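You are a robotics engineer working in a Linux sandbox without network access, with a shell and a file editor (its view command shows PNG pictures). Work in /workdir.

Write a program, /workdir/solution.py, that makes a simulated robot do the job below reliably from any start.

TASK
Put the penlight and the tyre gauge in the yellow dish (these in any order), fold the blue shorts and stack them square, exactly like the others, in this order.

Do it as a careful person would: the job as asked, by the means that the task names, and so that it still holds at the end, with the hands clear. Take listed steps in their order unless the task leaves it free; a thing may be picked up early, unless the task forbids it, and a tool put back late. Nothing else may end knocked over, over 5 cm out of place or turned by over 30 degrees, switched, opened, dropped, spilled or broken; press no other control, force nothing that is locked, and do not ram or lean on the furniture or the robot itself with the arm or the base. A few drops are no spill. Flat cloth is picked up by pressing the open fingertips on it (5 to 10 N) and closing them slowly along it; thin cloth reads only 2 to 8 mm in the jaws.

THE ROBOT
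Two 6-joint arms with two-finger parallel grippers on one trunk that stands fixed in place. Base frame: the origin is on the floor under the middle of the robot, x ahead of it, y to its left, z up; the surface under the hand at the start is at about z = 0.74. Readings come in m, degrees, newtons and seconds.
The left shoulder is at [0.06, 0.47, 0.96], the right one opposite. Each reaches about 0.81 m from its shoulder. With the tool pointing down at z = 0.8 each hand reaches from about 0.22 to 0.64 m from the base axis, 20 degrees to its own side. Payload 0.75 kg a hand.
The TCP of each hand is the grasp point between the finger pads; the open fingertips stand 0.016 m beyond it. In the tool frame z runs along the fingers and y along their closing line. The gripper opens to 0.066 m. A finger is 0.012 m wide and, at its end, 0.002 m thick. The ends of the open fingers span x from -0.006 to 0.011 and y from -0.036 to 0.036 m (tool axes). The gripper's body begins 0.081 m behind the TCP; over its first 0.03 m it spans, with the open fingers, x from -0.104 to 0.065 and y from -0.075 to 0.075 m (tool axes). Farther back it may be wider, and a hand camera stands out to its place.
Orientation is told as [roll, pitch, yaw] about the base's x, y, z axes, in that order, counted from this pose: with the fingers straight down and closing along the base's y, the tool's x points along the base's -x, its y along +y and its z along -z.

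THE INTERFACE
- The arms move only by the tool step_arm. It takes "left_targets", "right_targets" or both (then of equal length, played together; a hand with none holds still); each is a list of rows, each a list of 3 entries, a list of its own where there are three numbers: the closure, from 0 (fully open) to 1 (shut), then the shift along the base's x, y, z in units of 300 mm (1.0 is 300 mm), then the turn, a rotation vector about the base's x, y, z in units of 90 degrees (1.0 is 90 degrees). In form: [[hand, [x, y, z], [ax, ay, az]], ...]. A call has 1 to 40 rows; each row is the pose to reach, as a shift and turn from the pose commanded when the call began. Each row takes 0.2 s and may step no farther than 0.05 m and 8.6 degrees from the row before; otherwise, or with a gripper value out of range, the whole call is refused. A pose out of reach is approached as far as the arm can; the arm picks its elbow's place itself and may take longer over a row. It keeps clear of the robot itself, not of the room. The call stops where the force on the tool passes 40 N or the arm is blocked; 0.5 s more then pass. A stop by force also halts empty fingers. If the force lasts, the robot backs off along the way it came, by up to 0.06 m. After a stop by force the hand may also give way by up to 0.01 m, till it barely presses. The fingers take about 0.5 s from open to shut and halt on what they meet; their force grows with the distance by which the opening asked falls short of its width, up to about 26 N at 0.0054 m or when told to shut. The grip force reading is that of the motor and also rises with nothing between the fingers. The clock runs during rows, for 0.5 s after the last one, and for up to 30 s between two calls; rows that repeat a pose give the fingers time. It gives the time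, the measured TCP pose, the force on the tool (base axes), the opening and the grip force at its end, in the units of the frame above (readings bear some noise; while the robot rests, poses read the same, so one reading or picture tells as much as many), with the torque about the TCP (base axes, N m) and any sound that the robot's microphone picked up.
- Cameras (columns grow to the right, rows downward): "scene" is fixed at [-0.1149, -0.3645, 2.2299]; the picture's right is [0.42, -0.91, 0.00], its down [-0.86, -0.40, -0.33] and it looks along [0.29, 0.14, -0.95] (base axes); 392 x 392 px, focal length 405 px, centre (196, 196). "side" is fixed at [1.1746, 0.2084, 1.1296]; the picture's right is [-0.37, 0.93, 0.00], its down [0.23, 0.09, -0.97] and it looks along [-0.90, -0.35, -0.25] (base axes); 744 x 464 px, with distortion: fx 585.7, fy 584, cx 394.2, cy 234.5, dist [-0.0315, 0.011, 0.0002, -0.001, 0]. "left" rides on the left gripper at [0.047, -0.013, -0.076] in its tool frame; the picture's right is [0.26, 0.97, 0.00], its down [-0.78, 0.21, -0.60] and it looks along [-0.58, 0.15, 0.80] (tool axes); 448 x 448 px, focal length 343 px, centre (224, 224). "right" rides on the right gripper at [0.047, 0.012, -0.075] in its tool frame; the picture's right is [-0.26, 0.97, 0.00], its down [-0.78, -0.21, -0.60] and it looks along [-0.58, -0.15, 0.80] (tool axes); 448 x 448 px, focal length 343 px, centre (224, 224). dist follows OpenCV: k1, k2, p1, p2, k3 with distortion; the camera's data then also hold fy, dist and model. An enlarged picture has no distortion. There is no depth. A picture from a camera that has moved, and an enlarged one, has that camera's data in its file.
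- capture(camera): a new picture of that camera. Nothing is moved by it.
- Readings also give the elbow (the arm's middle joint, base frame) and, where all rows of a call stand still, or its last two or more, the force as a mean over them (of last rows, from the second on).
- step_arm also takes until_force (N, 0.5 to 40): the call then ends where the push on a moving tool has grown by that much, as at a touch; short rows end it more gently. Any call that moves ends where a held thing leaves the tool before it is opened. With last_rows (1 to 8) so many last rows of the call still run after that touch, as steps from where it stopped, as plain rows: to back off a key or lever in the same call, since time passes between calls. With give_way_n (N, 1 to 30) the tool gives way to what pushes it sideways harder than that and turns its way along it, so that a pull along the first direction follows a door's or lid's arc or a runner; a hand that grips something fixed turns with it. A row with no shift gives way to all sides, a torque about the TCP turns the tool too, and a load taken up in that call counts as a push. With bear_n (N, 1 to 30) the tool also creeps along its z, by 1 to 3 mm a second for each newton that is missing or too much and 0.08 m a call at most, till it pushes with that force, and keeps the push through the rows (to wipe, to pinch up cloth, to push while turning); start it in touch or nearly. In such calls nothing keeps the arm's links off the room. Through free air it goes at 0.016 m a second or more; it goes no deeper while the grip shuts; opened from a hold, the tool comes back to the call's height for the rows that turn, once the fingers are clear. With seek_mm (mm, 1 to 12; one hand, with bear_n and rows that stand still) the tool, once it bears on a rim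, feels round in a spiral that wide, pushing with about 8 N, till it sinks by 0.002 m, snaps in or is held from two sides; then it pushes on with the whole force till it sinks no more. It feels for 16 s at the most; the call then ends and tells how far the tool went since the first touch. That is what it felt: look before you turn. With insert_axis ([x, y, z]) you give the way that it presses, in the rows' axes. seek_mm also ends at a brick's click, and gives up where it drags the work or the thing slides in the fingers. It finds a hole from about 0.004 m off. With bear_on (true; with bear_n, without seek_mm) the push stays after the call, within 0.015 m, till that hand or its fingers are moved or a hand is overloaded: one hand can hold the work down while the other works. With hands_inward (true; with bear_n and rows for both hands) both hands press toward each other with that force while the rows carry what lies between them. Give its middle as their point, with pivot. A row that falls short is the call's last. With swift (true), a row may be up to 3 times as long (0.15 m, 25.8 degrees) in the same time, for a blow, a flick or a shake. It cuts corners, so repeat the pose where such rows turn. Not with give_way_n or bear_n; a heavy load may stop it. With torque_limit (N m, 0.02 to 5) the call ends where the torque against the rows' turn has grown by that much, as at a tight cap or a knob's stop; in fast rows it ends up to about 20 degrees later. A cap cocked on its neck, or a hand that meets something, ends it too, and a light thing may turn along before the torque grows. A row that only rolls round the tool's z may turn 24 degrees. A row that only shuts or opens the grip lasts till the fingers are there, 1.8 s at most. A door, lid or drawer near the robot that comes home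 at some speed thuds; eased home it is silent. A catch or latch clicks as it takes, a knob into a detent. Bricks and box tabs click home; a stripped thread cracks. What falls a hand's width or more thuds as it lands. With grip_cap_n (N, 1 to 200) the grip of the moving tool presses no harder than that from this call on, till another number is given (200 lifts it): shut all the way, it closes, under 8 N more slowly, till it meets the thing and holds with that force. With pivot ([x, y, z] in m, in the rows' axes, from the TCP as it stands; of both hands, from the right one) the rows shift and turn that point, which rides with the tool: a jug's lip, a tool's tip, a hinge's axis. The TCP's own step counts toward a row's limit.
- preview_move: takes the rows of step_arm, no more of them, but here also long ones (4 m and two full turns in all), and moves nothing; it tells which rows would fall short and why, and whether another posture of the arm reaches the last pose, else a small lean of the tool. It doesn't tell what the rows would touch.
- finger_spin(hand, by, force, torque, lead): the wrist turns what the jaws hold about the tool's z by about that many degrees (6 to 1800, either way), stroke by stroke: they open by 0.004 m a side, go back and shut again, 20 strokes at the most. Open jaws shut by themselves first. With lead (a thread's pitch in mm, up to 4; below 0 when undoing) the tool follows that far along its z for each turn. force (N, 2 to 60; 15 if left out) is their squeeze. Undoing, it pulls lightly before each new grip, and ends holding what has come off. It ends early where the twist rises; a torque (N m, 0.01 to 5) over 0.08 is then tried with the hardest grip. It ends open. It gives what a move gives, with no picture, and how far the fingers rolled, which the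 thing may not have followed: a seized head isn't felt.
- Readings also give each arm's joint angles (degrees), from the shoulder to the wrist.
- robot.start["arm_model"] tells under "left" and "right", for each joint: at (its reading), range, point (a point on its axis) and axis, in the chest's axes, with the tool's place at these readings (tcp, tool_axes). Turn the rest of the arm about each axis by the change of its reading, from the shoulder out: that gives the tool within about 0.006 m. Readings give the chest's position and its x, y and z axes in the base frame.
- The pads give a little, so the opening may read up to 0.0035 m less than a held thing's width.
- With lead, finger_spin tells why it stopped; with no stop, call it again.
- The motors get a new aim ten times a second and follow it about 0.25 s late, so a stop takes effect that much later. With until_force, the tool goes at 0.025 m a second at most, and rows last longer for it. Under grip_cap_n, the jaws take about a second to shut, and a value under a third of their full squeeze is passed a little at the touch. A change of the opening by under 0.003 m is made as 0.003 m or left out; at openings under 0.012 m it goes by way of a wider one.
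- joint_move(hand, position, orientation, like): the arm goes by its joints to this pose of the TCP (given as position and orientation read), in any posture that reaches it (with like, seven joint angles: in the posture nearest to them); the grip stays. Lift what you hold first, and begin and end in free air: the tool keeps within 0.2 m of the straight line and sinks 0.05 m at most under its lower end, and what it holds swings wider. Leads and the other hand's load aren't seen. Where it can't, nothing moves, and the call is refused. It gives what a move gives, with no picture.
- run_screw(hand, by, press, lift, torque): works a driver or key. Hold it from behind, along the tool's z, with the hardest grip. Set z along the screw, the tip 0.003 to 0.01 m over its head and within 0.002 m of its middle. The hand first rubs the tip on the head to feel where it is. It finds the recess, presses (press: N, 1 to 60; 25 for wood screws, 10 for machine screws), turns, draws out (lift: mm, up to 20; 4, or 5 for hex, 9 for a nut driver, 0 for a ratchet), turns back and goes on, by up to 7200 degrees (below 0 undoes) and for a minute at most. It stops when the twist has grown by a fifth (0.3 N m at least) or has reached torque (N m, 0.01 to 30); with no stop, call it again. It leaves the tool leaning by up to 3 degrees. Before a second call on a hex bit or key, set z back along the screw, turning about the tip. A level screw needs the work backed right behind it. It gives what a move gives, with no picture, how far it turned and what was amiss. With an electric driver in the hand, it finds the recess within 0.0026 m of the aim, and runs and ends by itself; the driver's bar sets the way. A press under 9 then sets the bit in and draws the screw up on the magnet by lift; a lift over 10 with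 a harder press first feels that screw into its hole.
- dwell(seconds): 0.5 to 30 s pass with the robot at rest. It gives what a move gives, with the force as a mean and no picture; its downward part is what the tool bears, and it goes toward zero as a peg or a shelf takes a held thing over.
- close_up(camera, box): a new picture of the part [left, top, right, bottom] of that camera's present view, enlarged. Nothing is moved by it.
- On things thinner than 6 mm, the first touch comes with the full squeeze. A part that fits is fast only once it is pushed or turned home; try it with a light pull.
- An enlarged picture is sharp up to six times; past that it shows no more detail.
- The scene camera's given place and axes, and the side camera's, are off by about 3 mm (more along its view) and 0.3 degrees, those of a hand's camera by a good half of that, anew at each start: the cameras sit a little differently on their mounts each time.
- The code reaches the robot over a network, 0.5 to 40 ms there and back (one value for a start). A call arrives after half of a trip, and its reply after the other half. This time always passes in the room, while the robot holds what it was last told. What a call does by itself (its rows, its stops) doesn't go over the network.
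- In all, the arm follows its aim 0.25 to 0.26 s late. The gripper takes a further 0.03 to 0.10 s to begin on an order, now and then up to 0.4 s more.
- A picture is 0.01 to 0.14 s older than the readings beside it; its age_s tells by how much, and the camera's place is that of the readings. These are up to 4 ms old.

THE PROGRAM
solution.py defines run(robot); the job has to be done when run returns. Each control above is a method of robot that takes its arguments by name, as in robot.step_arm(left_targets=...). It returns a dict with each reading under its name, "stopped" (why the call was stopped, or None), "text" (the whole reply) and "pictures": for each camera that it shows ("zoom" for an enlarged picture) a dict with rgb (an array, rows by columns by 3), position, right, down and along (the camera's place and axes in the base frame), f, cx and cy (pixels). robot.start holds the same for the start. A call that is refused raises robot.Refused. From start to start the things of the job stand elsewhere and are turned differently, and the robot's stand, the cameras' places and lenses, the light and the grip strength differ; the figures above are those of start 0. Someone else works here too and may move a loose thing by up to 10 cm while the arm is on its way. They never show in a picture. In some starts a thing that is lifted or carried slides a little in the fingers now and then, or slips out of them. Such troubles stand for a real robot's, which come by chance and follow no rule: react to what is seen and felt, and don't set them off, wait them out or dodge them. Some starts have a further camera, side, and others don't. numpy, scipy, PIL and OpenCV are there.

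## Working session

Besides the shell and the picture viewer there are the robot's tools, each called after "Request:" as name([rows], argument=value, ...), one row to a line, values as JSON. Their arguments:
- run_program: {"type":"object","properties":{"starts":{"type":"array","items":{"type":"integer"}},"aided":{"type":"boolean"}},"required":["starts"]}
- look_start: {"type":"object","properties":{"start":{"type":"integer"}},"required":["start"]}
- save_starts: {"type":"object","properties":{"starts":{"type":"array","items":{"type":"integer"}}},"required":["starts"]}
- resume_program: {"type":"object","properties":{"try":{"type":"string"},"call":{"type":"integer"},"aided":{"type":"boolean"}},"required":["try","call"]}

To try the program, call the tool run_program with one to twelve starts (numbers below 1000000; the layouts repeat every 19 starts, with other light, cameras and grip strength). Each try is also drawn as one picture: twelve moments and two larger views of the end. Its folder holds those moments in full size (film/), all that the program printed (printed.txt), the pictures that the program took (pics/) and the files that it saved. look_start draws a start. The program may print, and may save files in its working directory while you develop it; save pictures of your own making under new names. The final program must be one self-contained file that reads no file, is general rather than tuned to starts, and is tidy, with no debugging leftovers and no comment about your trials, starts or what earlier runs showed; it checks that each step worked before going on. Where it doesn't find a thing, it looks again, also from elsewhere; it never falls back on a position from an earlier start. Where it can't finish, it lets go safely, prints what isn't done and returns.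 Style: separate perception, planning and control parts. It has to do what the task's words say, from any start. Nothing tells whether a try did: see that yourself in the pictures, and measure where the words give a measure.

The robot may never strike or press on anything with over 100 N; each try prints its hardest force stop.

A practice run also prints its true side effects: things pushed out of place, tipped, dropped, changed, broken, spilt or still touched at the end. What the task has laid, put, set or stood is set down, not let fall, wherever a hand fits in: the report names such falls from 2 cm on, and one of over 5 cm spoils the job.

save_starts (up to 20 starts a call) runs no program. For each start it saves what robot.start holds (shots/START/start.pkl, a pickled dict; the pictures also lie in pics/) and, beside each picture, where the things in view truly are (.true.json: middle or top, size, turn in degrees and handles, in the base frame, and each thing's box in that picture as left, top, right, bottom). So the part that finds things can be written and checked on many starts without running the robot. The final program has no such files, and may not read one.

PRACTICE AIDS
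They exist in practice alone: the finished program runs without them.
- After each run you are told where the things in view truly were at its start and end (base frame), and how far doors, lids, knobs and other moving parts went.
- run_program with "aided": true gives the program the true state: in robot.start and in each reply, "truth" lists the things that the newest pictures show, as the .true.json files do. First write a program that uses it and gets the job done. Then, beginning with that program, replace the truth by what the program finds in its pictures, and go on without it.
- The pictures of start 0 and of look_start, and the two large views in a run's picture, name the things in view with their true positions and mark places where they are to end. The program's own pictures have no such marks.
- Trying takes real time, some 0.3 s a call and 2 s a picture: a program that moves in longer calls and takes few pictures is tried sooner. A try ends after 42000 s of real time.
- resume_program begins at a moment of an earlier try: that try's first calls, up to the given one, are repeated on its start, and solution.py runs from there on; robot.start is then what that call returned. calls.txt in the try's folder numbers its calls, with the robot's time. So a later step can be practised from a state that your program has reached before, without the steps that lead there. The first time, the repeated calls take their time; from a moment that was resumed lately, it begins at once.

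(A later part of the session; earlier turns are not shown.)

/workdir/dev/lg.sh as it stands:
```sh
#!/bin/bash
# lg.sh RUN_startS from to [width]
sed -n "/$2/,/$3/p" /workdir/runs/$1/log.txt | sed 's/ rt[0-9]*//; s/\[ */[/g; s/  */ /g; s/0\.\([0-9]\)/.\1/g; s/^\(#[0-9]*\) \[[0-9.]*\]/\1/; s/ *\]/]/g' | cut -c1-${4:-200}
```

View /workdir/view/a.png

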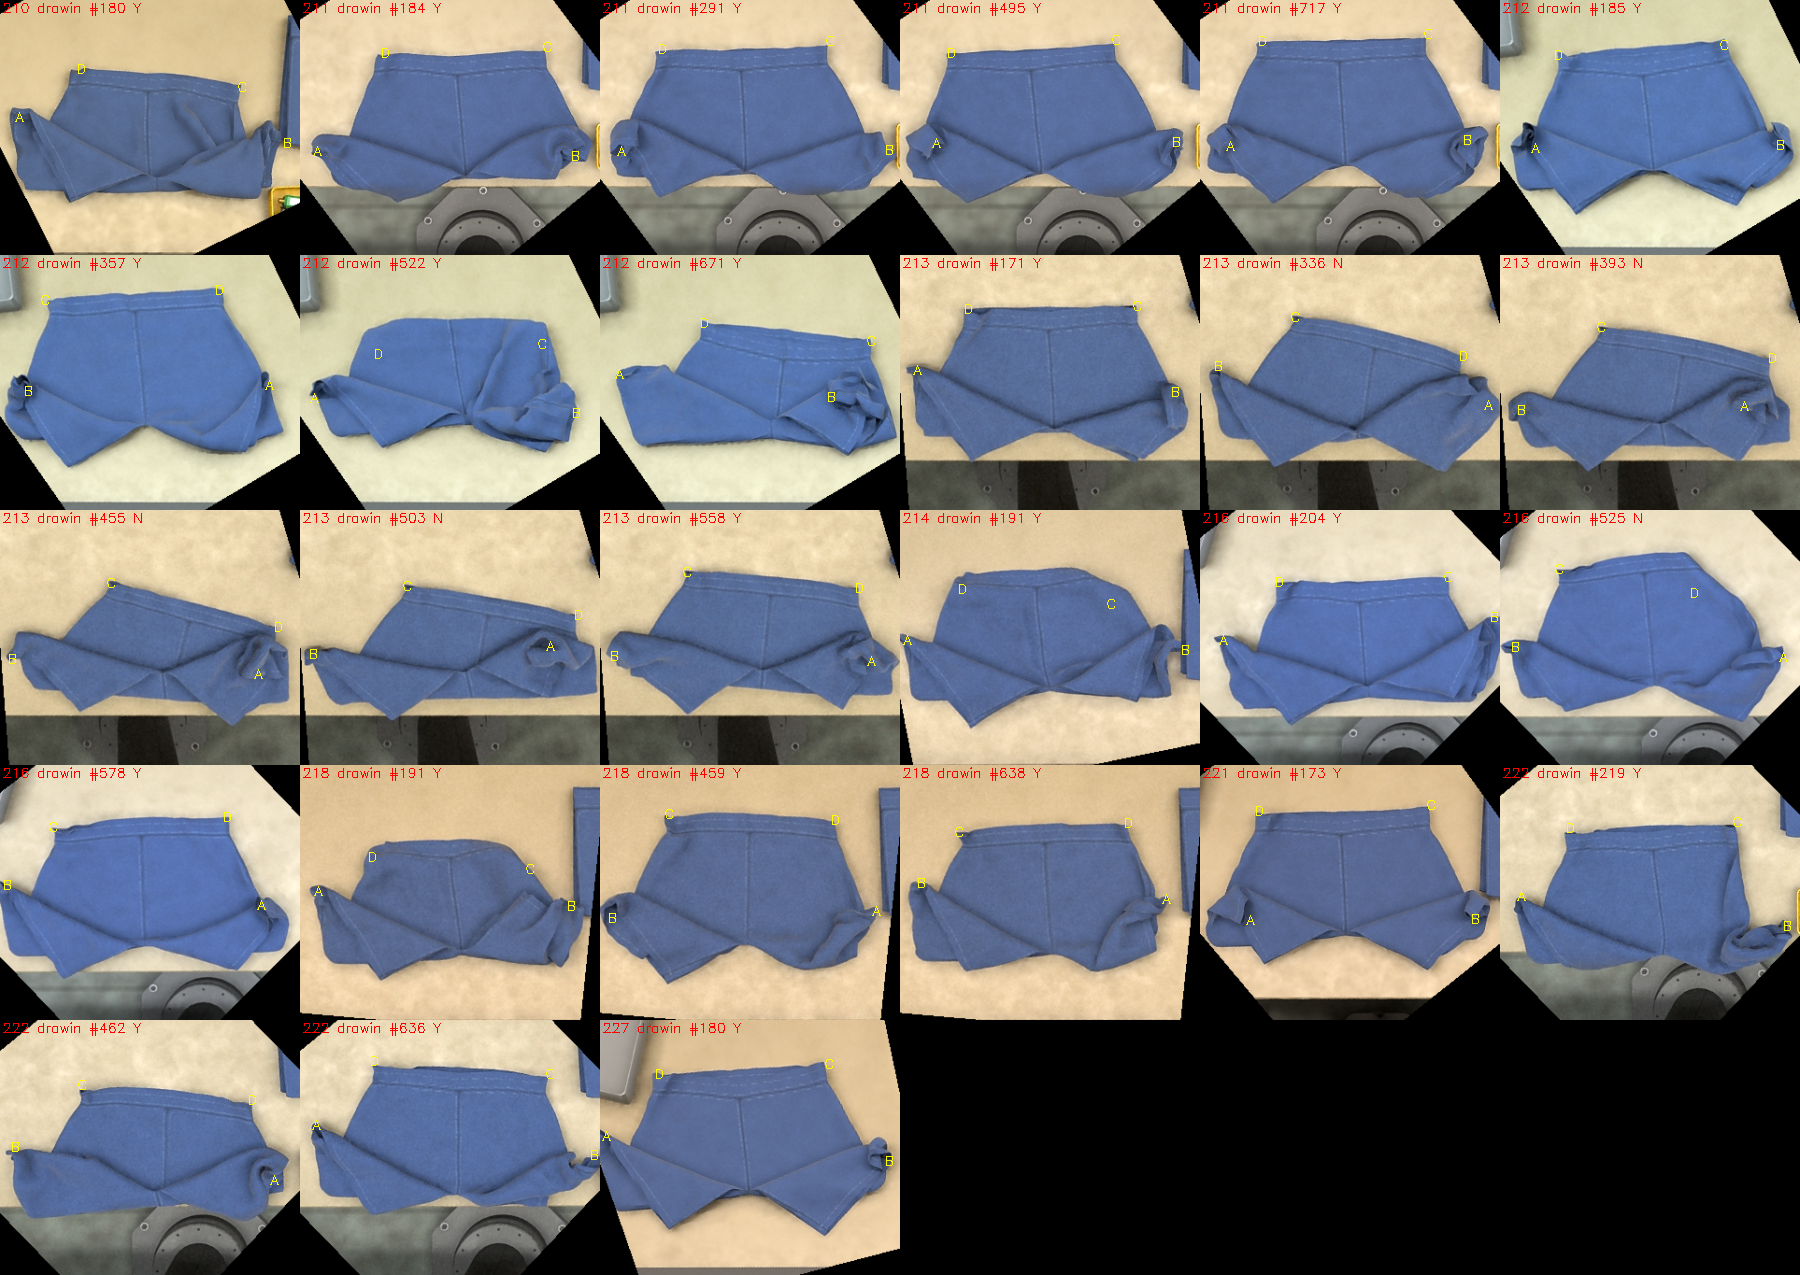

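```bash
cd /workdir && dev/lg.sh 036_start217 170 183 260; dev/lg.sh 036_start211 176 185 260;  dev/lg.sh 036_start218 183 192 260
```

```text
#170 stretch<stretch | l [.487 .27 1.143] e[5 -6 -16] F[7 -3 2] o.0027 g33 y-20 t13 | r [.486 -.269 1.16] e[4 7 -1] F[7 4 3] o.0021 g31 y20 t13
#171 stretch<stretch | l [.487 .282 1.142] e[5 -6 -17] F[6 -3 3] o.0027 g33 y-20 t13 | r [.486 -.281 1.161] e[4 7 0] F[6 3 3] o.0021 g32 y20 t13
#172 stretch<stretch | l [.487 .293 1.142] e[5 -6 -16] F[5 -3 2] o.0027 g33 y-20 t14 | r [.485 -.293 1.161] e[3 7 0] F[6 4 2] o.0021 g32 y20 t14
#173 stretch<stretch | l [.487 .305 1.142] e[5 -7 -16] F[5 -4 3] o.0027 g33 y-20 t14 | r [.486 -.304 1.162] e[4 7 0] F[6 3 2] o.0021 g31 y20 t14
 = span .6 .61
STAGE trail
#174 lay<draw_out | l [.345 .265 1.276] e[8 -5 -9] F[0 0 -3] o.0027 g32 y-20 t19 | r [.337 -.228 1.299] e[0 2 14] F[-3 -2 -5] o.0018 g32 y20 t21
#175 lay<draw_out | l [.722 .269 .792] e[-6 -1 -8] F[-6 2 2] o.0027 g33 y-20 t34 | r [.721 -.23 .807] e[-7 0 7] F[-7 -2 2] o.0018 g32 y21 t39
#176 close_up scene cloth [[.735, .265, .78], [.762, -.254, .782], [.47, -.168, .746], [.48, .187, .75]] neck [.459, .017, .741] open .61 top .811
 = trailing_waist_ends {'left': array([.476, .196]), 'right': array([.474, -.166])}
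STAGE drawin
#177 lay<draw_in | l [.708 .268 1.249] e[8 -2 -21] F[-4 1 -4] o.0027 g33 y-20 t78 | r [.704 -.225 1.27] e[4 5 0] F[-4 -1 -3] o.0018 g31 y21 t84
#178 lay<draw_in | l [.423 .272 .795] e[-7 2 0] F[-3 1 1] o.0027 g33 y-20 t0 | r [.421 -.232 .811] e[-9 -2 16] F[-3 -1 1] o.0018 g32 y20 t1
#179 release<draw_in | l [.424 .272 .794] e[-6 2 -1] F[-2 2 0] o.0453 g0 y-20 t0 | r [.423 -.232 .81] e[-7 -2 15] F[-2 -2 1] o.0453 g0 y20 t1
#180 withdraw<release | l [.422 .274 .858] e[-8 4 -17] F[0 0 -2] o.0453 g0 y-20 t2 | r [.423 -.231 .873] e[-7 -1 -2] F[-1 0 -2] o.0453 g0 y20 t2
#181 park<look_at_shorts | l [.11 .731 .997] e[0 1 -3] F[0 2 1] o.0453 g0 y45 t1 | r [.109 -.728 1.011] e[-1 2 11] F[1 0 -1] o.0453 g0 y-45 t2
#182 close_up scene cloth [[.195, .211, .011], [.398, .092, .002], [.244, -.203, .001], [.156, .013, .069]] neck [.211, -.143, .037] open .35 top .084
SETBACK the shorts are not where they should be
STAGE corner
#183 capture scene cloth [[.195, .211, .011], [.398, .092, .002], [.244, -.203, .001], [.156, .013, .068]] neck [.211, -.143, .037] open .35 top .084
#147 shut<pinch | r [.47 .041 .757] e[3 1 15] F[1 -1 9] o.0056 g3 y90 t38
#148 shut<pinch | r [.47 .041 .757] e[3 1 15] F[1 0 11] o.0092 g0 y90 t38
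#149 shut<pinch | r [.47 .041 .757] e[3 1 15] F[2 1 11] o.0027 g29 y89 t38
#150 pinch<pinch_or_leave | r [.464 .034 .757] e[-7 -7 -24] F[2 2 -2] o.0027 g28 y89 t35
#151 spreads_wide<take_waistband | l [.47 .257 1.158] e[1 -1 -2] F[-5 2 -5] o.0027 g29 y-20 t10 | r [.469 -.255 1.162] e[-1 3 2] F[-6 -1 -6] o.0026 g29 y21 t10
#152 stretch<stretch | l [.473 .265 1.149] e[3 -5 -11] F[4 -3 2] o.0027 g29 y-20 t9 | r [.473 -.264 1.157] e[3 6 -4] F[3 3 3] o.0027 g29 y20 t9
#153 stretch<stretch | l [.476 .275 1.142] e[6 -7 -18] F[5 -5 2] o.0027 g29 y-20 t8 | r [.476 -.275 1.148] e[6 7 -12] F[7 5 3] o.0027 g29 y20 t9
#176 lay<draw_out | l [.333 .264 1.275] e[8 -6 -10] F[1 -2 -2] o.002 g29 y-20 t18 | r [.326 -.229 1.289] e[1 1 4] F[-3 -3 -7] o.0027 g29 y20 t20
#177 lay<draw_out | l [.723 .271 .794] e[-5 1 -6] F[-6 2 1] o.002 g29 y-20 t34 | r [.722 -.231 .796] e[-7 -1 -4] F[-8 -3 2] o.0026 g29 y20 t39
#178 close_up scene cloth [[.73, .256, .778], [.741, -.256, .763], [.491, -.185, .746], [.496, .169, .753]] neck [.484, -.007, .743] open .61 top .808
#306 stretch<stretch | l [.465 .176 1.285] e[6 -22 -16] F[6 -10 4] o.0031 g29 y-21 t47 | r [.468 -.18 1.281] e[7 18 -18] F[5 9 4] o.0039 g29 y21 t48
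#307 stretch<stretch | l [.466 .176 1.286] e[6 -18 -15] F[-1 -6 -4] o.0031 g29 y-21 t48 | r [.468 -.179 1.281] e[7 15 -18] F[0 5 -4] o.0039 g28 y21 t48
 = span .395 .355
#308 capture scene cloth [[.401, .239, .857], [.449, -.241, .847], [.494, -.17, 1.285], [.486, .168, 1.292]] neck [.507, -.01, 1.251] open .16 top 1.305
STAGE ended True
STAGE hung 
STAGE lay
#309 lay<lay_flat | l [.296 .251 1.265] e[6 -12 0] F[4 -4 4] o.0029 g29 y-21 t14 | r [.292 -.091 1.265] e[2 2 0] F[-2 -4 -8] o.0039 g29 y20 t30
#310 lay<lay_flat | l [.659 .248 .78] e[-8 -15 5] F[-1 -3 2] o.0031 g29 y-21 t15 | r [.661 -.084 .776] e[-6 9 1] F[0 4 0] o.0039 g30 y20 t46
#311 close_up scene cloth [[.396, .218, .755], [.429, -.189, .754], [.692, -.085, .779], [.682, .253, .767]] neck [.687, .079, .749] open .49 top .799
 = inner_hem_corners [[.414, .055], [.404, .129]]
#312 release<lay_flat | l [.662 .258 .775] e[-6 -5 0] F[1 0 2] o.0456 g0 y-21 t15 | r [.661 -.083 .776] e[-7 10 1] F[2 2 -1] o.0454 g0 y21 t46
#313 withdraw<release | l [.646 .263 .83] e[-6 -3 -23] F[7 -3 -1] o.0456 g0 y-21 t13 | r [.627 -.117 .809] e[-4 -3 -29] F[5 3 -1] o.0454 g0 y20 t43
STAGE flat
#314 park<look_at_shorts | l [.109 .727 1.002] e[-1 -3 2] F[2 3 0] o.0456 g0 y44 t1 | r [.114 -.731 1.] e[4 -1 0] F[0 -3 0] o.0454 g0 y-45 t1
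#315 close_up scene cloth [[.396, .218, .755], [.429, -.189, .754], [.694, -.099, .75], [.687, .254, .742]] neck [.688, .08, .746] open .5 top .797
 = inner_hem_corners [[.414, .055], [.402, .129]]
#316 hover<take_waist_middle | l [.627 .087 .814] e[-5 1 -1] F[-4 5 1] o.0456 g0 y-14 t43
#317 press<pinch | l [.636 .08 .762] e[0 -5 21] F[-4 3 13] o.0456 g0 y-15 t45
#318 _roll_level<press | l [.634 .084 .762] e[2 -4 20] F[-6 4 13] o.0449 g1 y-16 t46
#319 _roll_level<press | l [.632 .086 .762] e[1 -3 20] F[-5 4 11] o.0447 g1 y-17 t46
#320 _roll_level<press | l [.631 .085 .762] e[1 -4 20] F[-6 5 12] o.0445 g0 y-17 t46
#321 shut<pinch | l [.631 .081 .762] e[1 -7 20] F[-2 2 10] o.0044 g8 y-17 t46
#322 shut<pinch | l [.632 .081 .762] e[1 -7 20] F[-4 3 11] o.0087 g0 y-17 t46
#323 shut<pinch | l [.631 .081 .762] e[1 -7 20] F[-2 2 11] o.0037 g19 y-17 t46
#324 pinch<take_waist_middle | l [.623 .085 .762] e[-8 4 -25] F[2 -3 -1] o.0037 g19 y-18 t43
#325 take_waist_middle<take_centre_line | l [.634 .083 .856] e[-8 -1 -38] F[0 -1 -3] o.0037 g18 y-18 t37
#326 hover<take_hems | r [.416 .083 .813] e[0 -6 -4] F[-2 -6 1] o.066 g0 y21 t40
#327 capture right
 = inner_hem_corners [[.438, .058], [.431, .132]]
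#328 hover<take_hems | r [.441 .088 .816] e[-1 -2 0] F[0 1 1] o.066 g0 y26 t45
#329 capture right
 = inner_hem_corners [[.456, .058], [.448, .132]]
#330 press<close_gap | r [.464 .078 .763] e[3 3 21] F[-3 -6 14] o.066 g0 y28 t46
#331 _roll_level<press | r [.46 .076 .763] e[2 3 20] F[-10 -12 16] o.0653 g0 y28 t46
#332 _roll_level<press | r [.46 .073 .762] e[3 1 20] F[-4 -4 13] o.066 g0 y29 t46
#333 _roll_level<press | r [.46 .075 .762] e[3 3 20] F[-7 -9 17] o.066 g0 y28 t46
#334 close_gap<take_hems | r [.465 .073 .763] e[9 0 20] F[-2 -5 15] o.0253 g2 y28 t46
#335 close_gap<take_hems | r [.455 .068 .763] e[5 -6 -11] F[4 4 2] o.0248 g0 y28 t45
#336 close_gap<take_hems | r [.452 .068 .772] e[-3 -12 -34] F[1 -2 -2] o.0247 g0 y29 t42
#337 close_gap<take_hems | r [.456 .077 .793] e[-5 -9 -36] F[0 1 -1] o.0247 g0 y29 t42
#338 hover<take_hems | r [.456 .09 .783] e[-4 -8 -32] F[3 6 -3] o.066 g0 y38 t46
#339 capture right
 = inner_hem_corners [[.438, .079], [.442, .141]]
#340 press<close_gap | r [.455 .101 .763] e[4 2 21] F[-3 -5 14] o.066 g0 y39 t50
#341 _roll_level<press | r [.449 .097 .762] e[2 2 21] F[-10 -13 19] o.0655 g0 y39 t50
#342 _roll_level<press | r [.449 .095 .762] e[3 3 20] F[-4 -4 14] o.066 g0 y40 t50
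#343 _roll_level<press | r [.448 .093 .762] e[3 2 21] F[-7 -11 17] o.066 g0 y39 t50
#344 close_gap<take_hems | r [.453 .092 .762] e[8 0 21] F[0 -4 13] o.0253 g1 y39 t51
#345 close_gap<take_hems | r [.444 .087 .762] e[4 -6 -11] F[4 5 3] o.0248 g0 y39 t49
#346 close_gap<take_hems | r [.44 .086 .771] e[-3 -13 -34] F[0 -1 -3] o.0248 g0 y39 t46
#347 close_gap<take_hems | r [.445 .096 .792] e[-6 -10 -36] F[0 0 -3] o.0248 g0 y40 t46
SETBACK the right hand does not reach [.46 .12 .76]
STAGE corner
STAGE retake
#348 leave_lying<take_corner_from_table | l [.64 .081 .823] e[-3 -2 27] F[0 0 1] o.0037 g19 y-17 t40
 joints left [38.2, 6.3, .0, 45.5, -24.7, 39.5, 35.5]
 >> left hand OOR: row 4 (row 4: the arm would meet the other arm; short by .023 m and .0 degrees)
#349 release<leave_lying | l [.639 .081 .821] e[-1 -1 -2] F[0 -1 1] o.0452 g0 y-17 t40
#350 withdraw<release | l [.602 .092 .861] e[0 1 -28] F[6 -4 -1] o.0452 g0 y-17 t38
#351 park<leave_lying | l [.113 .73 .999] e[3 0 -1] F[0 3 0] o.0452 g0 y45 t1 | r [.113 -.733 1.] e[3 -3 0] F[1 -3 1] o.0248 g0 y-45 t1
#352 close_up scene cloth [[.397, .219, .756], [.406, -.143, .754], [.723, -.022, .75], [.726, .188, .742]] neck [.692, .048, .753] open .49 top .798
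 = outermost_tip ([.616, .273], [-.293, -.956], .5405406)
#353 hover<take_corner_from_table | l [.609 .262 .81] e[-2 0 1] F[-1 1 0] o.0362 g0 y-88 t16
#354 capture left
 = tip_near None
#355 press<pinch | l [.612 .259 .757] e[-1 -2 7] F[-4 1 6] o.0362 g0 y-89 t17
#356 _bear<press | l [.613 .259 .756] e[0 -2 13] F[-6 3 10] o.0364 g0 y-88 t17
#357 shut<pinch | l [.615 .258 .756] e[3 -3 13] F[-2 1 9] o.0029 g29 y-88 t17
#358 pinch<take_corner_from_table | l [.607 .261 .758] e[-8 3 -23] F[0 1 1] o.0027 g28 y-88 t16
STAGE retaken 
STAGE tail
#359 raise_clear<take_lowest_corner | l [.613 .258 1.069] e[6 -3 -31] F[1 0 -3] o.0027 g29 y-89 t27
#360 raise_clear<take_lowest_corner | l [.52 .24 1.367] e[20 -10 -23] F[1 0 -4] o.0027 g29 y-27 t67
#361 draw_out_tail<take_lowest_corner | l [.432 .009 1.469] e[7 -4 -1] F[0 0 -1] o.0027 g29 y-51 t110
#362 draw_out_tail<take_lowest_corner | l [.437 .293 1.281] e[12 -7 -9] F[4 -2 0] o.0027 g29 y-25 t69
#363 close_up scene cloth [[.443, .29, .984], [.409, .202, .754], [.421, .409, .89], [.377, .351, 1.224]] neck [.385, .363, 1.052] open .13 top 1.3
 = farthest_tip ([.397, .196], [.393, .92], 1.000)
#364 draw_out_tail<take_lowest_corner | l [.432 -.05 1.382] e[7 -7 -8] F[-5 4 -6] o.0027 g29 y-54 t99
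#365 draw_out_tail<take_lowest_corner | l [.434 .293 1.201] e[9 -7 -9] F[3 -2 0] o.0027 g29 y-25 t69
#366 close_up scene cloth [[.447, .266, .905], [.389, .094, .753], [.44, .37, .797], [.381, .355, 1.14]] neck [.398, .354, .965] open .19 top 1.221
 = farthest_tip ([.376, .082], [.456, .89], 1.000)
#367 hover<pinch_tip | r [.386 .083 .806] e[-1 -5 -1] F[-2 -3 1] o.0452 g0 y103 t40
#368 capture right
 = tip_near None
#369 press<pinch | r [.389 .089 .758] e[1 -1 13] F[-4 -5 10] o.0451 g0 y103 t41
#370 shut<pinch | r [.389 .091 .758] e[2 1 13] F[-2 -3 9] o.0027 g29 y103 t42
#371 pinch<pinch_or_leave | r [.385 .085 .76] e[-4 -7 -23] F[2 2 0] o.0027 g29 y102 t40
#372 spreads_wide<take_waistband | l [.472 .242 1.16] e[2 -3 0] F[-5 3 -6] o.0027 g29 y-20 t10 | r [.472 -.243 1.161] e[2 2 1] F[-5 -2 -6] o.0026 g29 y21 t10
#373 stretch<stretch | l [.476 .25 1.149] e[6 -7 -11] F[6 -3 2] o.0027 g29 y-20 t8 | r [.477 -.253 1.148] e[7 4 -12] F[6 4 4] o.0026 g29 y20 t9
#374 stretch<stretch | l [.477 .261 1.144] e[7 -8 -16] F[7 -4 3] o.0027 g29 y-20 t8 | r [.478 -.264 1.146] e[8 5 -14] F[5 4 3] o.0026 g29 y20 t9
#375 stretch<stretch | l [.477 .273 1.144] e[7 -8 -16] F[7 -4 2] o.0027 g28 y-20 t8 | r [.478 -.276 1.147] e[8 5 -13] F[6 4 3] o.0026 g29 y20 t9
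#376 stretch<stretch | l [.477 .285 1.145] e[7 -8 -15] F[7 -5 3] o.0027 g29 y-20 t8 | r [.477 -.288 1.147] e[7 5 -13] F[6 4 2] o.0026 g29 y20 t9
#377 stretch<stretch | l [.477 .295 1.145] e[7 -10 -15] F[6 -4 1] o.0027 g30 y-20 t8 | r [.478 -.299 1.147] e[8 6 -13] F[6 4 3] o.0026 g30 y20 t9
#378 stretch<stretch | l [.476 .306 1.146] e[6 -11 -14] F[5 -5 2] o.0027 g28 y-20 t8 | r [.477 -.308 1.148] e[7 9 -12] F[6 6 4] o.0027 g29 y21 t9
 = span .6 .614
STAGE trail
#379 lay<draw_out | l [.333 .26 1.279] e[8 -10 -6] F[4 -3 4] o.0027 g29 y-20 t19 | r [.331 -.227 1.284] e[6 3 -2] F[-1 -1 -5] o.0026 g29 y20 t20
#380 lay<draw_out | l [.724 .268 .797] e[-5 -2 -3] F[-4 1 1] o.0027 g29 y-20 t35 | r [.723 -.23 .795] e[-5 0 -5] F[-6 -2 1] o.0026 g29 y20 t40
#381 close_up scene cloth [[.621, .154, .756], [.731, -.232, .789], [.805, .037, .748], [.729, .312, .759]] neck [.751, .188, .742] open .34 top .804
 = trailing_waist_ends None
#382 hand_over<take_waistband | l [.443 .139 .994] e[3 0 -23] F[1 -1 -2] o.0027 g29 y-41 t2 | r [.454 -.08 1.313] e[14 10 -27] F[0 0 -4] o.0026 g29 y45 t78
#383 hand_over<take_waistband | l [.442 .139 .999] e[2 -1 -17] F[0 -1 -1] o.0451 g0 y-41 t2
#384 park<hand_over | l [.112 .727 .999] e[2 -3 -1] F[0 4 -1] o.0451 g0 y45 t1
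STAGE tail
#385 draw_out_tail<take_lowest_corner | r [.434 -.006 1.463] e[9 7 -7] F[-2 -6 -5] o.0026 g29 y51 t109
#386 draw_out_tail<take_lowest_corner | r [.435 -.297 1.282] e[10 3 -8] F[3 1 0] o.0026 g29 y25 t69
#387 close_up scene cloth [[.39, -.14, .743], [.443, -.293, 1.283], [.416, -.385, .827], [.556, -.127, .743]] neck [.476, -.288, .741] open .18 top 1.285
 = farthest_tip ([.43, -.083], [.291, -.957], 1.000)
#388 hover<pinch_tip | l [.433 -.085 .803] e[-2 3 -3] F[-4 4 2] o.0451 g0 y-88 t44
#389 capture left
 = tip_near None
#390 press<pinch | l [.437 -.091 .753] e[0 -1 10] F[-3 4 8] o.0449 g0 y-88 t45
#391 _bear<press | l [.439 -.094 .752] e[3 -4 16] F[-4 4 11] o.0449 g0 y-89 t45
#392 shut<pinch | l [.442 -.093 .75] e[6 -3 14] F[-3 3 9] o.0029 g29 y-88 t45
#393 pinch<pinch_or_leave | l [.437 -.087 .75] e[-5 5 -25] F[1 -1 1] o.0029 g29 y-87 t43
#394 spreads_wide<take_waistband | l [.47 .279 1.16] e[0 -7 0] F[-5 2 -6] o.0027 g29 y-21 t6 | r [.471 -.285 1.161] e[1 1 1] F[-5 -2 -4] o.0026 g28 y21 t6
#395 stretch<stretch | l [.473 .289 1.154] e[3 -9 -6] F[4 -3 1] o.0027 g29 y-21 t4 | r [.475 -.293 1.154] e[5 5 -6] F[5 3 2] o.0026 g29 y21 t4
#396 stretch<stretch | l [.476 .299 1.145] e[6 -11 -15] F[5 -6 2] o.0027 g28 y-21 t3 | r [.477 -.303 1.147] e[7 7 -13] F[7 6 3] o.0026 g29 y21 t4
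 = span .6 .602
STAGE trail
#397 lay<draw_out | l [.334 .261 1.277] e[9 -9 -8] F[2 -1 -1] o.0027 g29 y-20 t18 | r [.334 -.224 1.278] e[9 6 -7] F[-1 0 -3] o.0026 g29 y20 t19
#398 lay<draw_out | l [.723 .269 .795] e[-5 -2 -5] F[-6 2 2] o.0027 g28 y-20 t35 | r [.723 -.231 .794] e[-6 -1 -6] F[-6 -1 2] o.0026 g29 y20 t40
#399 close_up scene cloth [[.624, .29, .761], [.731, -.233, .788], [.807, .05, .746], [.786, .328, .753]] neck [.752, .207, .741] open .37 top .807
 = trailing_waist_ends None
#400 hand_over<take_waistband | l [.456 .077 1.313] e[16 -13 -27] F[1 0 -3] o.0027 g29 y-45 t77 | r [.443 -.141 .995] e[3 -1 -21] F[0 0 -3] o.0026 g29 y41 t2
#401 hand_over<take_waistband | r [.442 -.139 .998] e[2 1 -18] F[0 0 -2] o.0451 g0 y41 t2
#402 park<hand_over | r [.112 -.731 1.] e[2 -1 0] F[0 -3 1] o.0451 g0 y-45 t1
STAGE tail
#403 draw_out_tail<take_lowest_corner | l [.432 .004 1.466] e[7 -9 -4] F[-1 -2 0] o.0027 g28 y-52 t109
#404 draw_out_tail<take_lowest_corner | l [.436 .291 1.282] e[11 -9 -8] F[4 -1 -1] o.0027 g29 y-25 t69
#405 close_up scene cloth [[.416, .337, .984], [.497, .137, .746], [.512, .319, .909], [.472, .375, 1.247]] neck [.511, .381, 1.068] open .12 top 1.302
 = farthest_tip ([.496, .138], [-.129, .992], 1.000)
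#406 draw_out_tail<take_lowest_corner | l [.431 -.05 1.382] e[7 -7 -8] F[-3 4 -5] o.0027 g28 y-55 t99
#407 draw_out_tail<take_lowest_corner | l [.433 .292 1.201] e[8 -8 -9] F[3 -2 0] o.0027 g29 y-25 t69
< truncated lines 166-591 >
... t0 | r [.581 -.133 .761] e[0 2 11] F[-5 -3 8] o.0391 g0 y3 t15
#643 _bear<press | l [.56 .206 .761] e[1 -1 22] F[-4 2 13] o.0415 g0 y3 t1 | r [.582 -.132 .76] e[1 3 15] F[-6 -3 11] o.0391 g0 y3 t16
#644 _roll_level<press | l [.558 .21 .759] e[1 0 21] F[-5 3 13] o.0387 g0 y3 t4 | r [.578 -.136 .759] e[-2 3 14] F[-9 -4 14] o.0394 g2 y3 t16
#645 _roll_level<press | l [.555 .211 .759] e[-2 0 21] F[-7 4 19] o.0394 g1 y3 t6 | r [.582 -.139 .76] e[1 1 14] F[-5 -4 10] o.0391 g0 y3 t16
#646 _roll_level<press | l [.558 .212 .759] e[0 2 21] F[-5 3 14] o.0387 g0 y3 t5 | r [.58 -.135 .759] e[0 4 14] F[-3 -2 9] o.0391 g0 y3 t16
#647 _bear<press | r [.581 -.135 .759] e[1 5 17] F[-3 -2 10] o.0391 g0 y3 t16
#648 shut<pinch | l [.559 .208 .76] e[2 -3 22] F[-2 -1 14] o.0028 g32 y3 t6 | r [.582 -.13 .761] e[2 10 18] F[-1 3 14] o.0028 g29 y3 t17
#649 pinch<take_waist_ends | l [.548 .211 .77] e[-11 4 -15] F[-1 -2 -3] o.0028 g32 y3 t5 | r [.574 -.129 .771] e[-8 0 -14] F[-3 0 -1] o.0028 g29 y3 t14
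#650 take_waist_ends<take_waistband | l [.464 .151 1.303] e[4 1 3] F[-3 2 -7] o.0028 g32 y-19 t49 | r [.464 -.146 1.301] e[4 4 1] F[-4 -3 -5] o.0028 g29 y20 t48
#651 stretch<stretch | l [.469 .154 1.29] e[9 -7 -10] F[4 -4 5] o.0028 g32 y-20 t48 | r [.472 -.149 1.284] e[12 13 -16] F[5 5 5] o.0028 g29 y20 t47
#652 stretch<stretch | l [.469 .167 1.292] e[9 -7 -8] F[5 -4 4] o.0028 g33 y-20 t48 | r [.472 -.162 1.285] e[12 12 -14] F[6 4 5] o.0028 g29 y20 t47
#653 stretch<stretch | l [.468 .179 1.293] e[8 -7 -8] F[4 -5 4] o.0028 g32 y-20 t48 | r [.472 -.174 1.285] e[12 12 -14] F[4 4 4] o.0028 g29 y20 t47
#654 stretch<stretch | l [.466 .183 1.292] e[6 -15 -9] F[5 -8 4] o.0028 g32 y-20 t48 | r [.469 -.179 1.284] e[8 19 -15] F[5 9 4] o.0028 g29 y21 t47
#655 stretch<stretch | l [.466 .183 1.293] e[6 -11 -8] F[-1 -5 -4] o.0028 g32 y-20 t48 | r [.468 -.179 1.283] e[8 15 -16] F[1 7 -1] o.0028 g29 y21 t47
 = span .395 .362
#656 capture scene cloth [[.455, -.253, .83], [.413, .219, .858], [.479, .177, 1.316], [.483, -.181, 1.296]] neck [.497, -.012, 1.293] open .14 top 1.316
STAGE ended True
STAGE hung 
STAGE lay
#657 lay<lay_flat | l [.249 .258 1.27] e[4 -8 4] F[2 -6 3] o.0028 g32 y-20 t15 | r [.246 -.088 1.268] e[1 8 3] F[-1 0 -7] o.0028 g29 y20 t24
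#658 lay<lay_flat | l [.661 .258 .782] e[-8 -8 7] F[-3 -2 1] o.0028 g32 y-20 t15 | r [.662 -.086 .779] e[-7 11 4] F[1 4 0] o.0028 g29 y21 t43
#659 close_up scene cloth [[.261, -.185, .752], [.325, .379, .755], [.68, .243, .798], [.677, -.086, .793]] neck [.699, .077, .75] open .82 top .799
 = inner_hem_corners [[.29, .065], [.302, .137]]
#660 release<lay_flat | l [.664 .266 .78] e[-6 0 5] F[-7 2 1] o.0456 g0 y-20 t15 | r [.667 -.094 .776] e[-3 2 1] F[-1 -1 1] o.0446 g0 y21 t43
#661 withdraw<release | l [.65 .272 .835] e[-5 1 -18] F[7 -2 -1] o.0456 g0 y-20 t13 | r [.628 -.118 .81] e[-5 -1 -28] F[5 4 -1] o.0446 g0 y20 t41
STAGE flat
#662 park<look_at_shorts | l [.112 .735 1.007] e[2 5 7] F[2 3 2] o.0456 g0 y45 t1 | r [.112 -.729 1.001] e[2 1 1] F[1 -4 0] o.0446 g0 y-45 t2
#663 close_up scene cloth [[.261, -.185, .752], [.325, .379, .755], [.701, .266, .761], [.715, -.088, .76]] neck [.705, .087, .748] open .84 top .785
 = inner_hem_corners [[.29, .065], [.302, .137]]
#664 hover<take_waist_middle | l [.598 .093 .819] e[-4 6 3] F[-4 5 1] o.0456 g0 y1 t39
#665 press<pinch | l [.605 .086 .759] e[0 3 15] F[-6 4 9] o.0453 g0 y1 t40
#666 _bear<press | l [.607 .084 .759] e[2 1 20] F[-5 4 10] o.0453 g0 y1 t41
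#667 _roll_level<press | l [.602 .085 .759] e[0 -1 20] F[-4 4 10] o.0446 g0 y2 t41
#668 _roll_level<press | l [.602 .091 .759] e[0 4 19] F[-4 4 11] o.0446 g0 y2 t41
#669 _roll_level<press | l [.601 .09 .759] e[-1 5 20] F[-5 4 9] o.0443 g0 y2 t41
#670 _bear<press | l [.603 .088 .759] e[1 3 24] F[-6 5 12] o.0443 g0 y2 t42
#671 shut<pinch | l [.604 .086 .758] e[2 1 24] F[-3 3 10] o.0034 g32 y1 t42
#672 pinch<take_waist_middle | l [.595 .092 .764] e[-9 7 -20] F[5 -6 -3] o.0034 g31 y0 t39
#673 take_waist_middle<take_centre_line | l [.603 .092 .835] e[-9 5 -29] F[-1 0 -2] o.0034 g32 y1 t27
#674 hover<take_hems | r [.306 .097 .817] e[0 -2 -1] F[-2 -5 1] o.0657 g0 y14 t31
#675 capture right
 = inner_hem_corners [[.298, .078], [.308, .135]]
#676 press<close_gap | r [.311 .1 .76] e[-2 1 12] F[-5 -9 10] o.0654 g0 y14 t32
#677 _roll_level<press | r [.313 .098 .762] e[-1 1 14] F[-3 -4 10] o.0657 g0 y13 t32
#678 _roll_level<press | r [.315 .097 .761] e[1 1 13] F[-3 -6 9] o.066 g0 y14 t32
#679 _roll_level<press | r [.314 .095 .76] e[1 -1 12] F[-2 -6 10] o.066 g0 y14 t32
#680 close_gap<take_hems | r [.316 .098 .76] e[3 2 12] F[-2 -7 9] o.0251 g1 y14 t32
#681 close_gap<take_hems | r [.311 .086 .761] e[1 -9 -24] F[2 6 -3] o.0248 g0 y14 t30
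#682 close_gap<take_hems | r [.312 .094 .79] e[0 -11 -31] F[0 0 -2] o.0248 g0 y14 t30
#683 hover<take_hems | r [.312 .104 .789] e[0 -9 -28] F[2 7 -2] o.0657 g0 y21 t33
#684 capture right
 = inner_hem_corners [[.302, .105], [.313, .133]]
#685 press<close_gap | r [.318 .124 .761] e[1 2 14] F[-3 -6 9] o.0654 g0 y20 t36
#686 _bear<press | r [.319 .126 .761] e[2 3 18] F[-2 -7 12] o.0654 g0 y20 t36
#687 _roll_level<press | r [.316 .12 .762] e[0 4 19] F[-3 -5 13] o.0657 g1 y20 t36
#688 _roll_level<press | r [.319 .117 .761] e[2 4 18] F[-2 -6 14] o.066 g1 y21 t36
#689 _roll_level<press | r [.318 .114 .76] e[3 3 17] F[-3 -6 13] o.066 g1 y21 t36
#690 close_gap<take_hems | r [.319 .115 .76] e[4 3 18] F[-2 -6 12] o.0446 g2 y21 t36
#691 close_gap<take_hems | r [.313 .106 .76] e[0 -6 -19] F[2 6 -1] o.045 g0 y21 t34
#692 close_gap<take_hems | r [.314 .112 .785] e[-3 -9 -31] F[0 0 -2] o.0471 g0 y21 t33
#693 hover<take_hems | r [.316 .108 .788] e[-1 -7 -29] F[1 5 -2] o.066 g0 y21 t33
#694 capture right
 = inner_hem_corners [[.306, .125], [.314, .13]]
#695 press<pinch | r [.323 .131 .761] e[3 1 15] F[-2 -7 10] o.0657 g0 y19 t36
#696 _roll_level<press | r [.318 .128 .762] e[0 3 16] F[-2 -6 11] o.066 g0 y19 t36
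#697 _roll_level<press | r [.32 .124 .761] e[2 1 15] F[-3 -6 11] o.066 g0 y20 t36
#698 _roll_level<press | r [.32 .123 .76] e[2 1 14] F[-2 -6 9] o.066 g0 y20 t36
#699 _bear<press | r [.32 .125 .76] e[3 2 18] F[-2 -7 12] o.066 g0 y20 t36
#700 shut<pinch | r [.323 .127 .761] e[6 4 18] F[-1 -3 10] o.004 g32 y19 t36
#701 pinch<take_hems | r [.319 .117 .769] e[-4 -9 -32] F[1 2 -2] o.004 g32 y20 t33
STAGE line 
#702 halve<fold | l [.497 .228 1.094] e[-3 -27 -16] F[-2 -15 -4] o.0031 g32 y88 t2 | r [.485 -.098 1.097] e[-15 27 -13] F[-2 13 -3] o.004 g32 y111 t22
#703 stretch<stretch | l [.496 .229 1.098] e[-4 -23 -12] F[-1 -13 -4] o.0031 g32 y88 t2 | r [.486 -.097 1.107] e[-14 24 -3] F[-5 9 -6] o.004 g32 y111 t24
 = span .45 .326
#704 lay<halve | l [.73 .16 1.091] e[0 -3 -4] F[-5 2 -2] o.0031 g32 y92 t68 | r [.731 -.158 1.086] e[1 5 -9] F[-7 -2 -2] o.004 g32 y109 t67
#705 lay<halve | l [.274 .16 .781] e[-1 -3 11] F[2 -9 0] o.0031 g32 y91 t1 | r [.276 -.156 .773] e[1 7 3] F[3 9 1] o.0037 g32 y109 t1
#706 release<halve | l [.273 .165 .779] e[-3 2 9] F[0 -1 -1] o.045 g0 y91 t2 | r [.274 -.161 .771] e[-1 2 1] F[1 2 -1] o.0446 g0 y109 t2
#707 withdraw<release | l [.271 .172 .85] e[-4 9 0] F[0 2 -2] o.045 g0 y91 t3 | r [.271 -.166 .839] e[-4 -3 -11] F[0 0 -2] o.0446 g0 y109 t3
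STAGE halved 
#708 park<look_at_shorts | l [.11 .729 1.005] e[0 -1 5] F[1 0 -2] o.045 g0 y45 t1 | r [.111 -.725 .999] e[1 5 -1] F[1 0 -2] o.0446 g0 y-45 t3
#709 close_up scene cloth [[.476, -.231, .75], [.487, -.202, .748], [.469, .175, .742], [.468, .225, .758]] neck [.318, .275, .75] open .46 top .782
 = measure_strip (F([.304 .27] -105.8), .008)
 = cross_fold (.259, .050)
#710 hover<take_cross_fold | l [.262 .024 .826] e[0 5 13] F[1 -1 1] o.066 g0 y-19 t8 | r [.454 -.044 .818] e[2 2 5] F[0 1 1] o.0657 g0 y-19 t3
#711 press<pinch | l [.262 .019 .765] e[0 4 13] F[0 0 2] o.066 g0 y-19 t8 | r [.452 -.045 .76] e[1 2 11] F[0 -1 6] o.0657 g0 y-19 t3
#712 _bear<press | l [.265 .015 .762] e[2 1 25] F[-4 7 19] o.066 g0 y-19 t9 | r [.454 -.043 .76] e[4 4 23] F[-5 -5 18] o.066 g2 y-19 t4
#713 _roll_level<press | l [.261 .016 .762] e[1 0 25] F[-3 7 18] o.0654 g0 y-19 t10 | r [.453 -.043 .761] e[3 4 25] F[-5 -7 17] o.0648 g0 y-18 t4
#714 _roll_level<press | l [.26 .015 .761] e[-1 -2 24] F[-2 3 17] o.066 g0 y-19 t9 | r [.451 -.043 .76] e[2 6 23] F[-5 -7 17] o.0651 g0 y-18 t4
#715 _roll_level<press | l [.261 .019 .762] e[0 0 25] F[-2 7 16] o.0654 g0 y-19 t9 | r [.452 -.046 .76] e[3 5 23] F[-6 -5 18] o.0657 g0 y-18 t4
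#716 _bear<press | l [.262 .018 .762] e[1 -1 27] F[-3 6 19] o.0654 g0 y-19 t10
#717 shut<pinch | l [.267 .017 .762] e[5 -2 27] F[-1 5 18] o.0065 g29 y-19 t10 | r [.455 -.044 .76] e[5 7 23] F[1 2 20] o.0068 g26 y-18 t4
#718 pinch<take_cross_fold | l [.263 .029 .811] e[-4 11 -11] F[1 0 -2] o.0059 g26 y-19 t9 | r [.449 -.05 .794] e[-6 -6 -26] F[-1 0 -2] o.0059 g27 y-18 t4
#719 stretch<stretch | l [.26 .03 .818] e[4 8 -5] F[6 -6 -2] o.0059 g26 y-19 t9 | r [.456 -.044 .809] e[-10 4 -9] F[-7 -3 -1] o.0059 g27 y-18 t3
#720 stretch<stretch | l [.257 .036 .821] e[12 10 -3] F[10 -7 -2] o.0059 g26 y-18 t9 | r [.457 -.039 .816] e[-20 14 -2] F[-14 -3 1] o.0059 g28 y-17 t2
#721 stretch<stretch | l [.257 .035 .822] e[8 11 -2] F[8 -2 -2] o.0059 g25 y-18 t10 | r [.457 -.039 .815] e[-16 12 -4] F[-6 5 1] o.0059 g28 y-17 t2
 = span .24252530706062392 .214
#722 tug<pinch | l [.263 .023 .83] e[-3 6 8] F[-1 4 -1] o.0059 g26 y-19 t9 | r [.451 -.049 .797] e[-4 -5 -23] F[6 6 -1] o.0059 g28 y-18 t4
#723 fold_across<fold | l [.448 .088 1.074] e[-1 0 -6] F[-2 2 -3] o.0056 g25 y-87 t13 | r [.454 -.108 1.057] e[5 7 -23] F[2 2 -2] o.0059 g26 y-86 t7
#724 stretch<stretch | l [.449 .094 1.069] e[1 -6 -12] F[6 -9 1] o.0056 g26 y-87 t12 | r [.451 -.117 1.059] e[3 10 -20] F[6 8 2] o.0059 g27 y-86 t8
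#725 stretch<stretch | l [.449 .094 1.069] e[0 -2 -12] F[0 -1 -4] o.0056 g25 y-87 t12 | r [.451 -.116 1.06] e[3 7 -19] F[0 2 -3] o.0059 g28 y-86 t8
 = span .26 .211
#726 lay<fold_across | l [.703 .114 1.072] e[-1 -1 -3] F[-1 0 -1] o.0056 g25 y-88 t63 | r [.704 -.093 1.065] e[0 2 -10] F[-5 -3 -1] o.0059 g28 y-87 t69
#727 lay<fold_across | l [.3 .117 .775] e[1 2 5] F[3 -6 2] o.0056 g26 y-87 t1 | r [.303 -.093 .77] e[3 2 0] F[4 6 4] o.0062 g29 y-87 t0
#728 set_aside<stack | l [.254 .31 .779] e[-2 0 9] F[2 -5 0] o.0056 g25 y-83 t1 | r [.274 .099 .773] e[0 -1 3] F[-3 -4 2] o.0056 g26 y-83 t10
#729 release<set_aside | r [.274 .098 .77] e[-1 -2 0] F[-3 -6 2] o.0446 g0 y-83 t10
#730 withdraw<release | r [.269 .086 .822] e[-5 -3 -27] F[0 1 -2] o.0446 g0 y-83 t8
STAGE packed
#731 park<look_at_shorts | r [.112 -.728 1.003] e[2 2 3] F[1 -4 0] o.0446 g0 y-45 t2
#732 close_up scene cloth [[.379, .049, .741], [.389, .05, .759], [.53, .234, .744], [.513, .207, .774]] neck [.488, .377, .769] open .31 top .786
 = measure_pack (Box(F([.369 .203] 12.0) .306x.325), .018)
SETBACK the shorts are not folded neatly
STAGE corner
STAGE retake
#733 leave_lying<take_corner_from_table | l [.254 .312 .778] e[-2 2 11] F[1 -3 0] o.0056 g25 y-83 t1
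#734 release<leave_lying | l [.253 .311 .778] e[-3 2 11] F[1 -2 0] o.0446 g0 y-83 t1
#735 withdraw<release | l [.251 .314 .852] e[-5 5 5] F[0 0 -3] o.0446 g0 y-83 t2
#736 park<leave_lying | l [.11 .73 1.01] e[0 0 10] F[0 -3 0] o.0446 g0 y45 t1
#737 close_up scene cloth [[.379, .049, .741], [.389, .05, .759], [.53, .234, .743], [.513, .207, .773]] neck [.488, .377, .768] open .32 top .784
 = outermost_tip ([.51, .216], [-.866, .5], .6156156)
#738 hover<take_corner_from_table | l [.493 .226 .821] e[-3 2 10] F[-1 0 2] o.0366 g0 y95 t2
#739 capture left
 = tip_near ([.511, .21], [-.889, .458], .635054)
#740 press<pinch | l [.497 .221 .765] e[-1 2 12] F[1 0 2] o.0366 g0 y95 t1
#741 _bear<press | l [.498 .22 .762] e[0 1 23] F[-5 2 16] o.0369 g1 y95 t1
#742 shut<pinch | l [.501 .22 .762] e[3 0 22] F[-3 2 16] o.005 g19 y95 t1
#743 pinch<take_corner_from_table | l [.492 .225 .775] e[-9 5 -12] F[0 0 -3] o.0031 g32 y95 t3
STAGE retaken 
STAGE tail
#744 raise_clear<take_lowest_corner | l [.493 .227 1.102] e[2 2 2] F[-6 4 -5] o.0031 g31 y95 t4
#745 raise_clear<take_lowest_corner | l [.504 .248 1.393] e[4 -2 3] F[-4 2 -8] o.0031 g31 y-26 t69
#746 draw_out_tail<take_lowest_corner | l [.365 -.038 1.472] e[5 -6 2] F[-3 4 -6] o.0031 g32 y-59 t109
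#747 draw_out_tail<take_lowest_corner | l [.367 .294 1.296] e[7 -6 6] F[3 -2 0] o.0031 g32 y-30 t69
#748 close_up scene cloth [[.379, .304, .828], [.38, .231, .742], [.301, .363, 1.0], [.359, .294, 1.289]] neck [.332, .293, 1.175] open .1 top 1.313
 = farthest_tip ([.454, .216], [.12, .993], 1.000)
#749 draw_out_tail<take_lowest_corner | l [.362 -.091 1.387] e[2 -7 -3] F[-4 7 -8] o.0031 g31 y-62 t99
#750 draw_out_tail<take_lowest_corner | l [.364 .296 1.216] e[4 -4 6] F[3 -1 -1] o.0031 g32 y-30 t70
#751 close_up scene cloth [[.361, .252, .749], [.35, .072, .743], [.333, .355, .902], [.356, .295, 1.21]] neck [.335, .304, 1.087] open .14 top 1.233
 = farthest_tip ([.416, .055], [-.038, .999], 1.000)
Traceback (most recent call last):
 File "solution.py", line 2308, in run
 try: main(Spy(robot))
 ~~~~^^^^^^^^^^^^
 File "solution.py", line 2197, in run
 reason = job.attempt(step)
 File "solution.py", line 2274, in attempt
 v=_att(s,st)
 File "solution.py", line 2100, in attempt
 step()
 ~~~~^^
 File "solution.py", line 2271, in st
 try: step()
 ~~~~^^
 File "solution.py", line 2260, in w
 v=f(s,*a,**k)
 File "solution.py", line 2114, in fold_and_stack
 reason = self.attempt(self.fold) or self.attempt(lambda: self.stack(stacking))
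 ~~~~~~~~~~~~^^^^^^^^^^^
 File "solution.py", line 2274, in attempt
 v=_att(s,st)
 File "solution.py", line 2100, in attempt
 step()
 ~~~~^^
 File "solution.py", line 2271, in st
 try: step()
 ~~~~^^
 File "solution.py", line 2125, in fold
 self.spreader.take_waistband()
 ~~~~~~~~~~~~~~~~~~~~~~~~~~~~^^
 File "solution.py", line 2260, in w
 v=f(s,*a,**k)
 File "solution.py", line 1638, in take_waistband
 newest = self.take_lowest_corner()
 File "solution.py", line 2260, in w
 v=f(s,*a,**k)
 File "solution.py", line 1765, in take_lowest_corner
 self.pinch_tip(OTHER[holder], tail)
 ~~~~~~~~~~~~~~^^^^^^^^^^^^^^^^^^^^^
 File "solution.py", line 1702, in pinch_tip
 self.hands.hover({hand: Pinch(point, heading(tip.inward) + 35 * SIDE[hand], .045, 40)}, height=.05)
 ~~~~~~~~~~~~~~~~^^^^^^^^^^^^^^^^^^^^^^^^^^^^^^^^^^^^^^^^^^^^^^^^^^^^^^^^^^^^^^^^^^^^^^^^^^^^^^^^^^^^^
 File "solution.py", line 1155, in hover
 return arms.travel(goals)
 ~~~~~~~~~~~^^^^^^^
 File "solution.py", line 1096, in travel
 return self.move(*free_ways(self.aim, goals))
 ~~~~~~~~~^^^^^^^^^^^^^^^^^^^^^^^^^^^^^
 File "solution.py", line 1043, in move
 return all(self._play(rows[first:first + 40], options) for first in range(0, len(rows), 40))
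 File "solution.py", line 1043, in <genexpr>
 return all(self._play(rows[first:first + 40], options) for first in range(0, len(rows), 40))
 ~~~~~~~~~~^^^^^^^^^^^^^^^^^^^^^^^^^^^^^^^^^
 File "solution.py", line 2298, in pl
 if time.time()-T0>CAP: raise KeyError('dev cap')
 ^^^^^^^^^^^^^^^^^^^^^^^^^
KeyError: 'dev cap'
```

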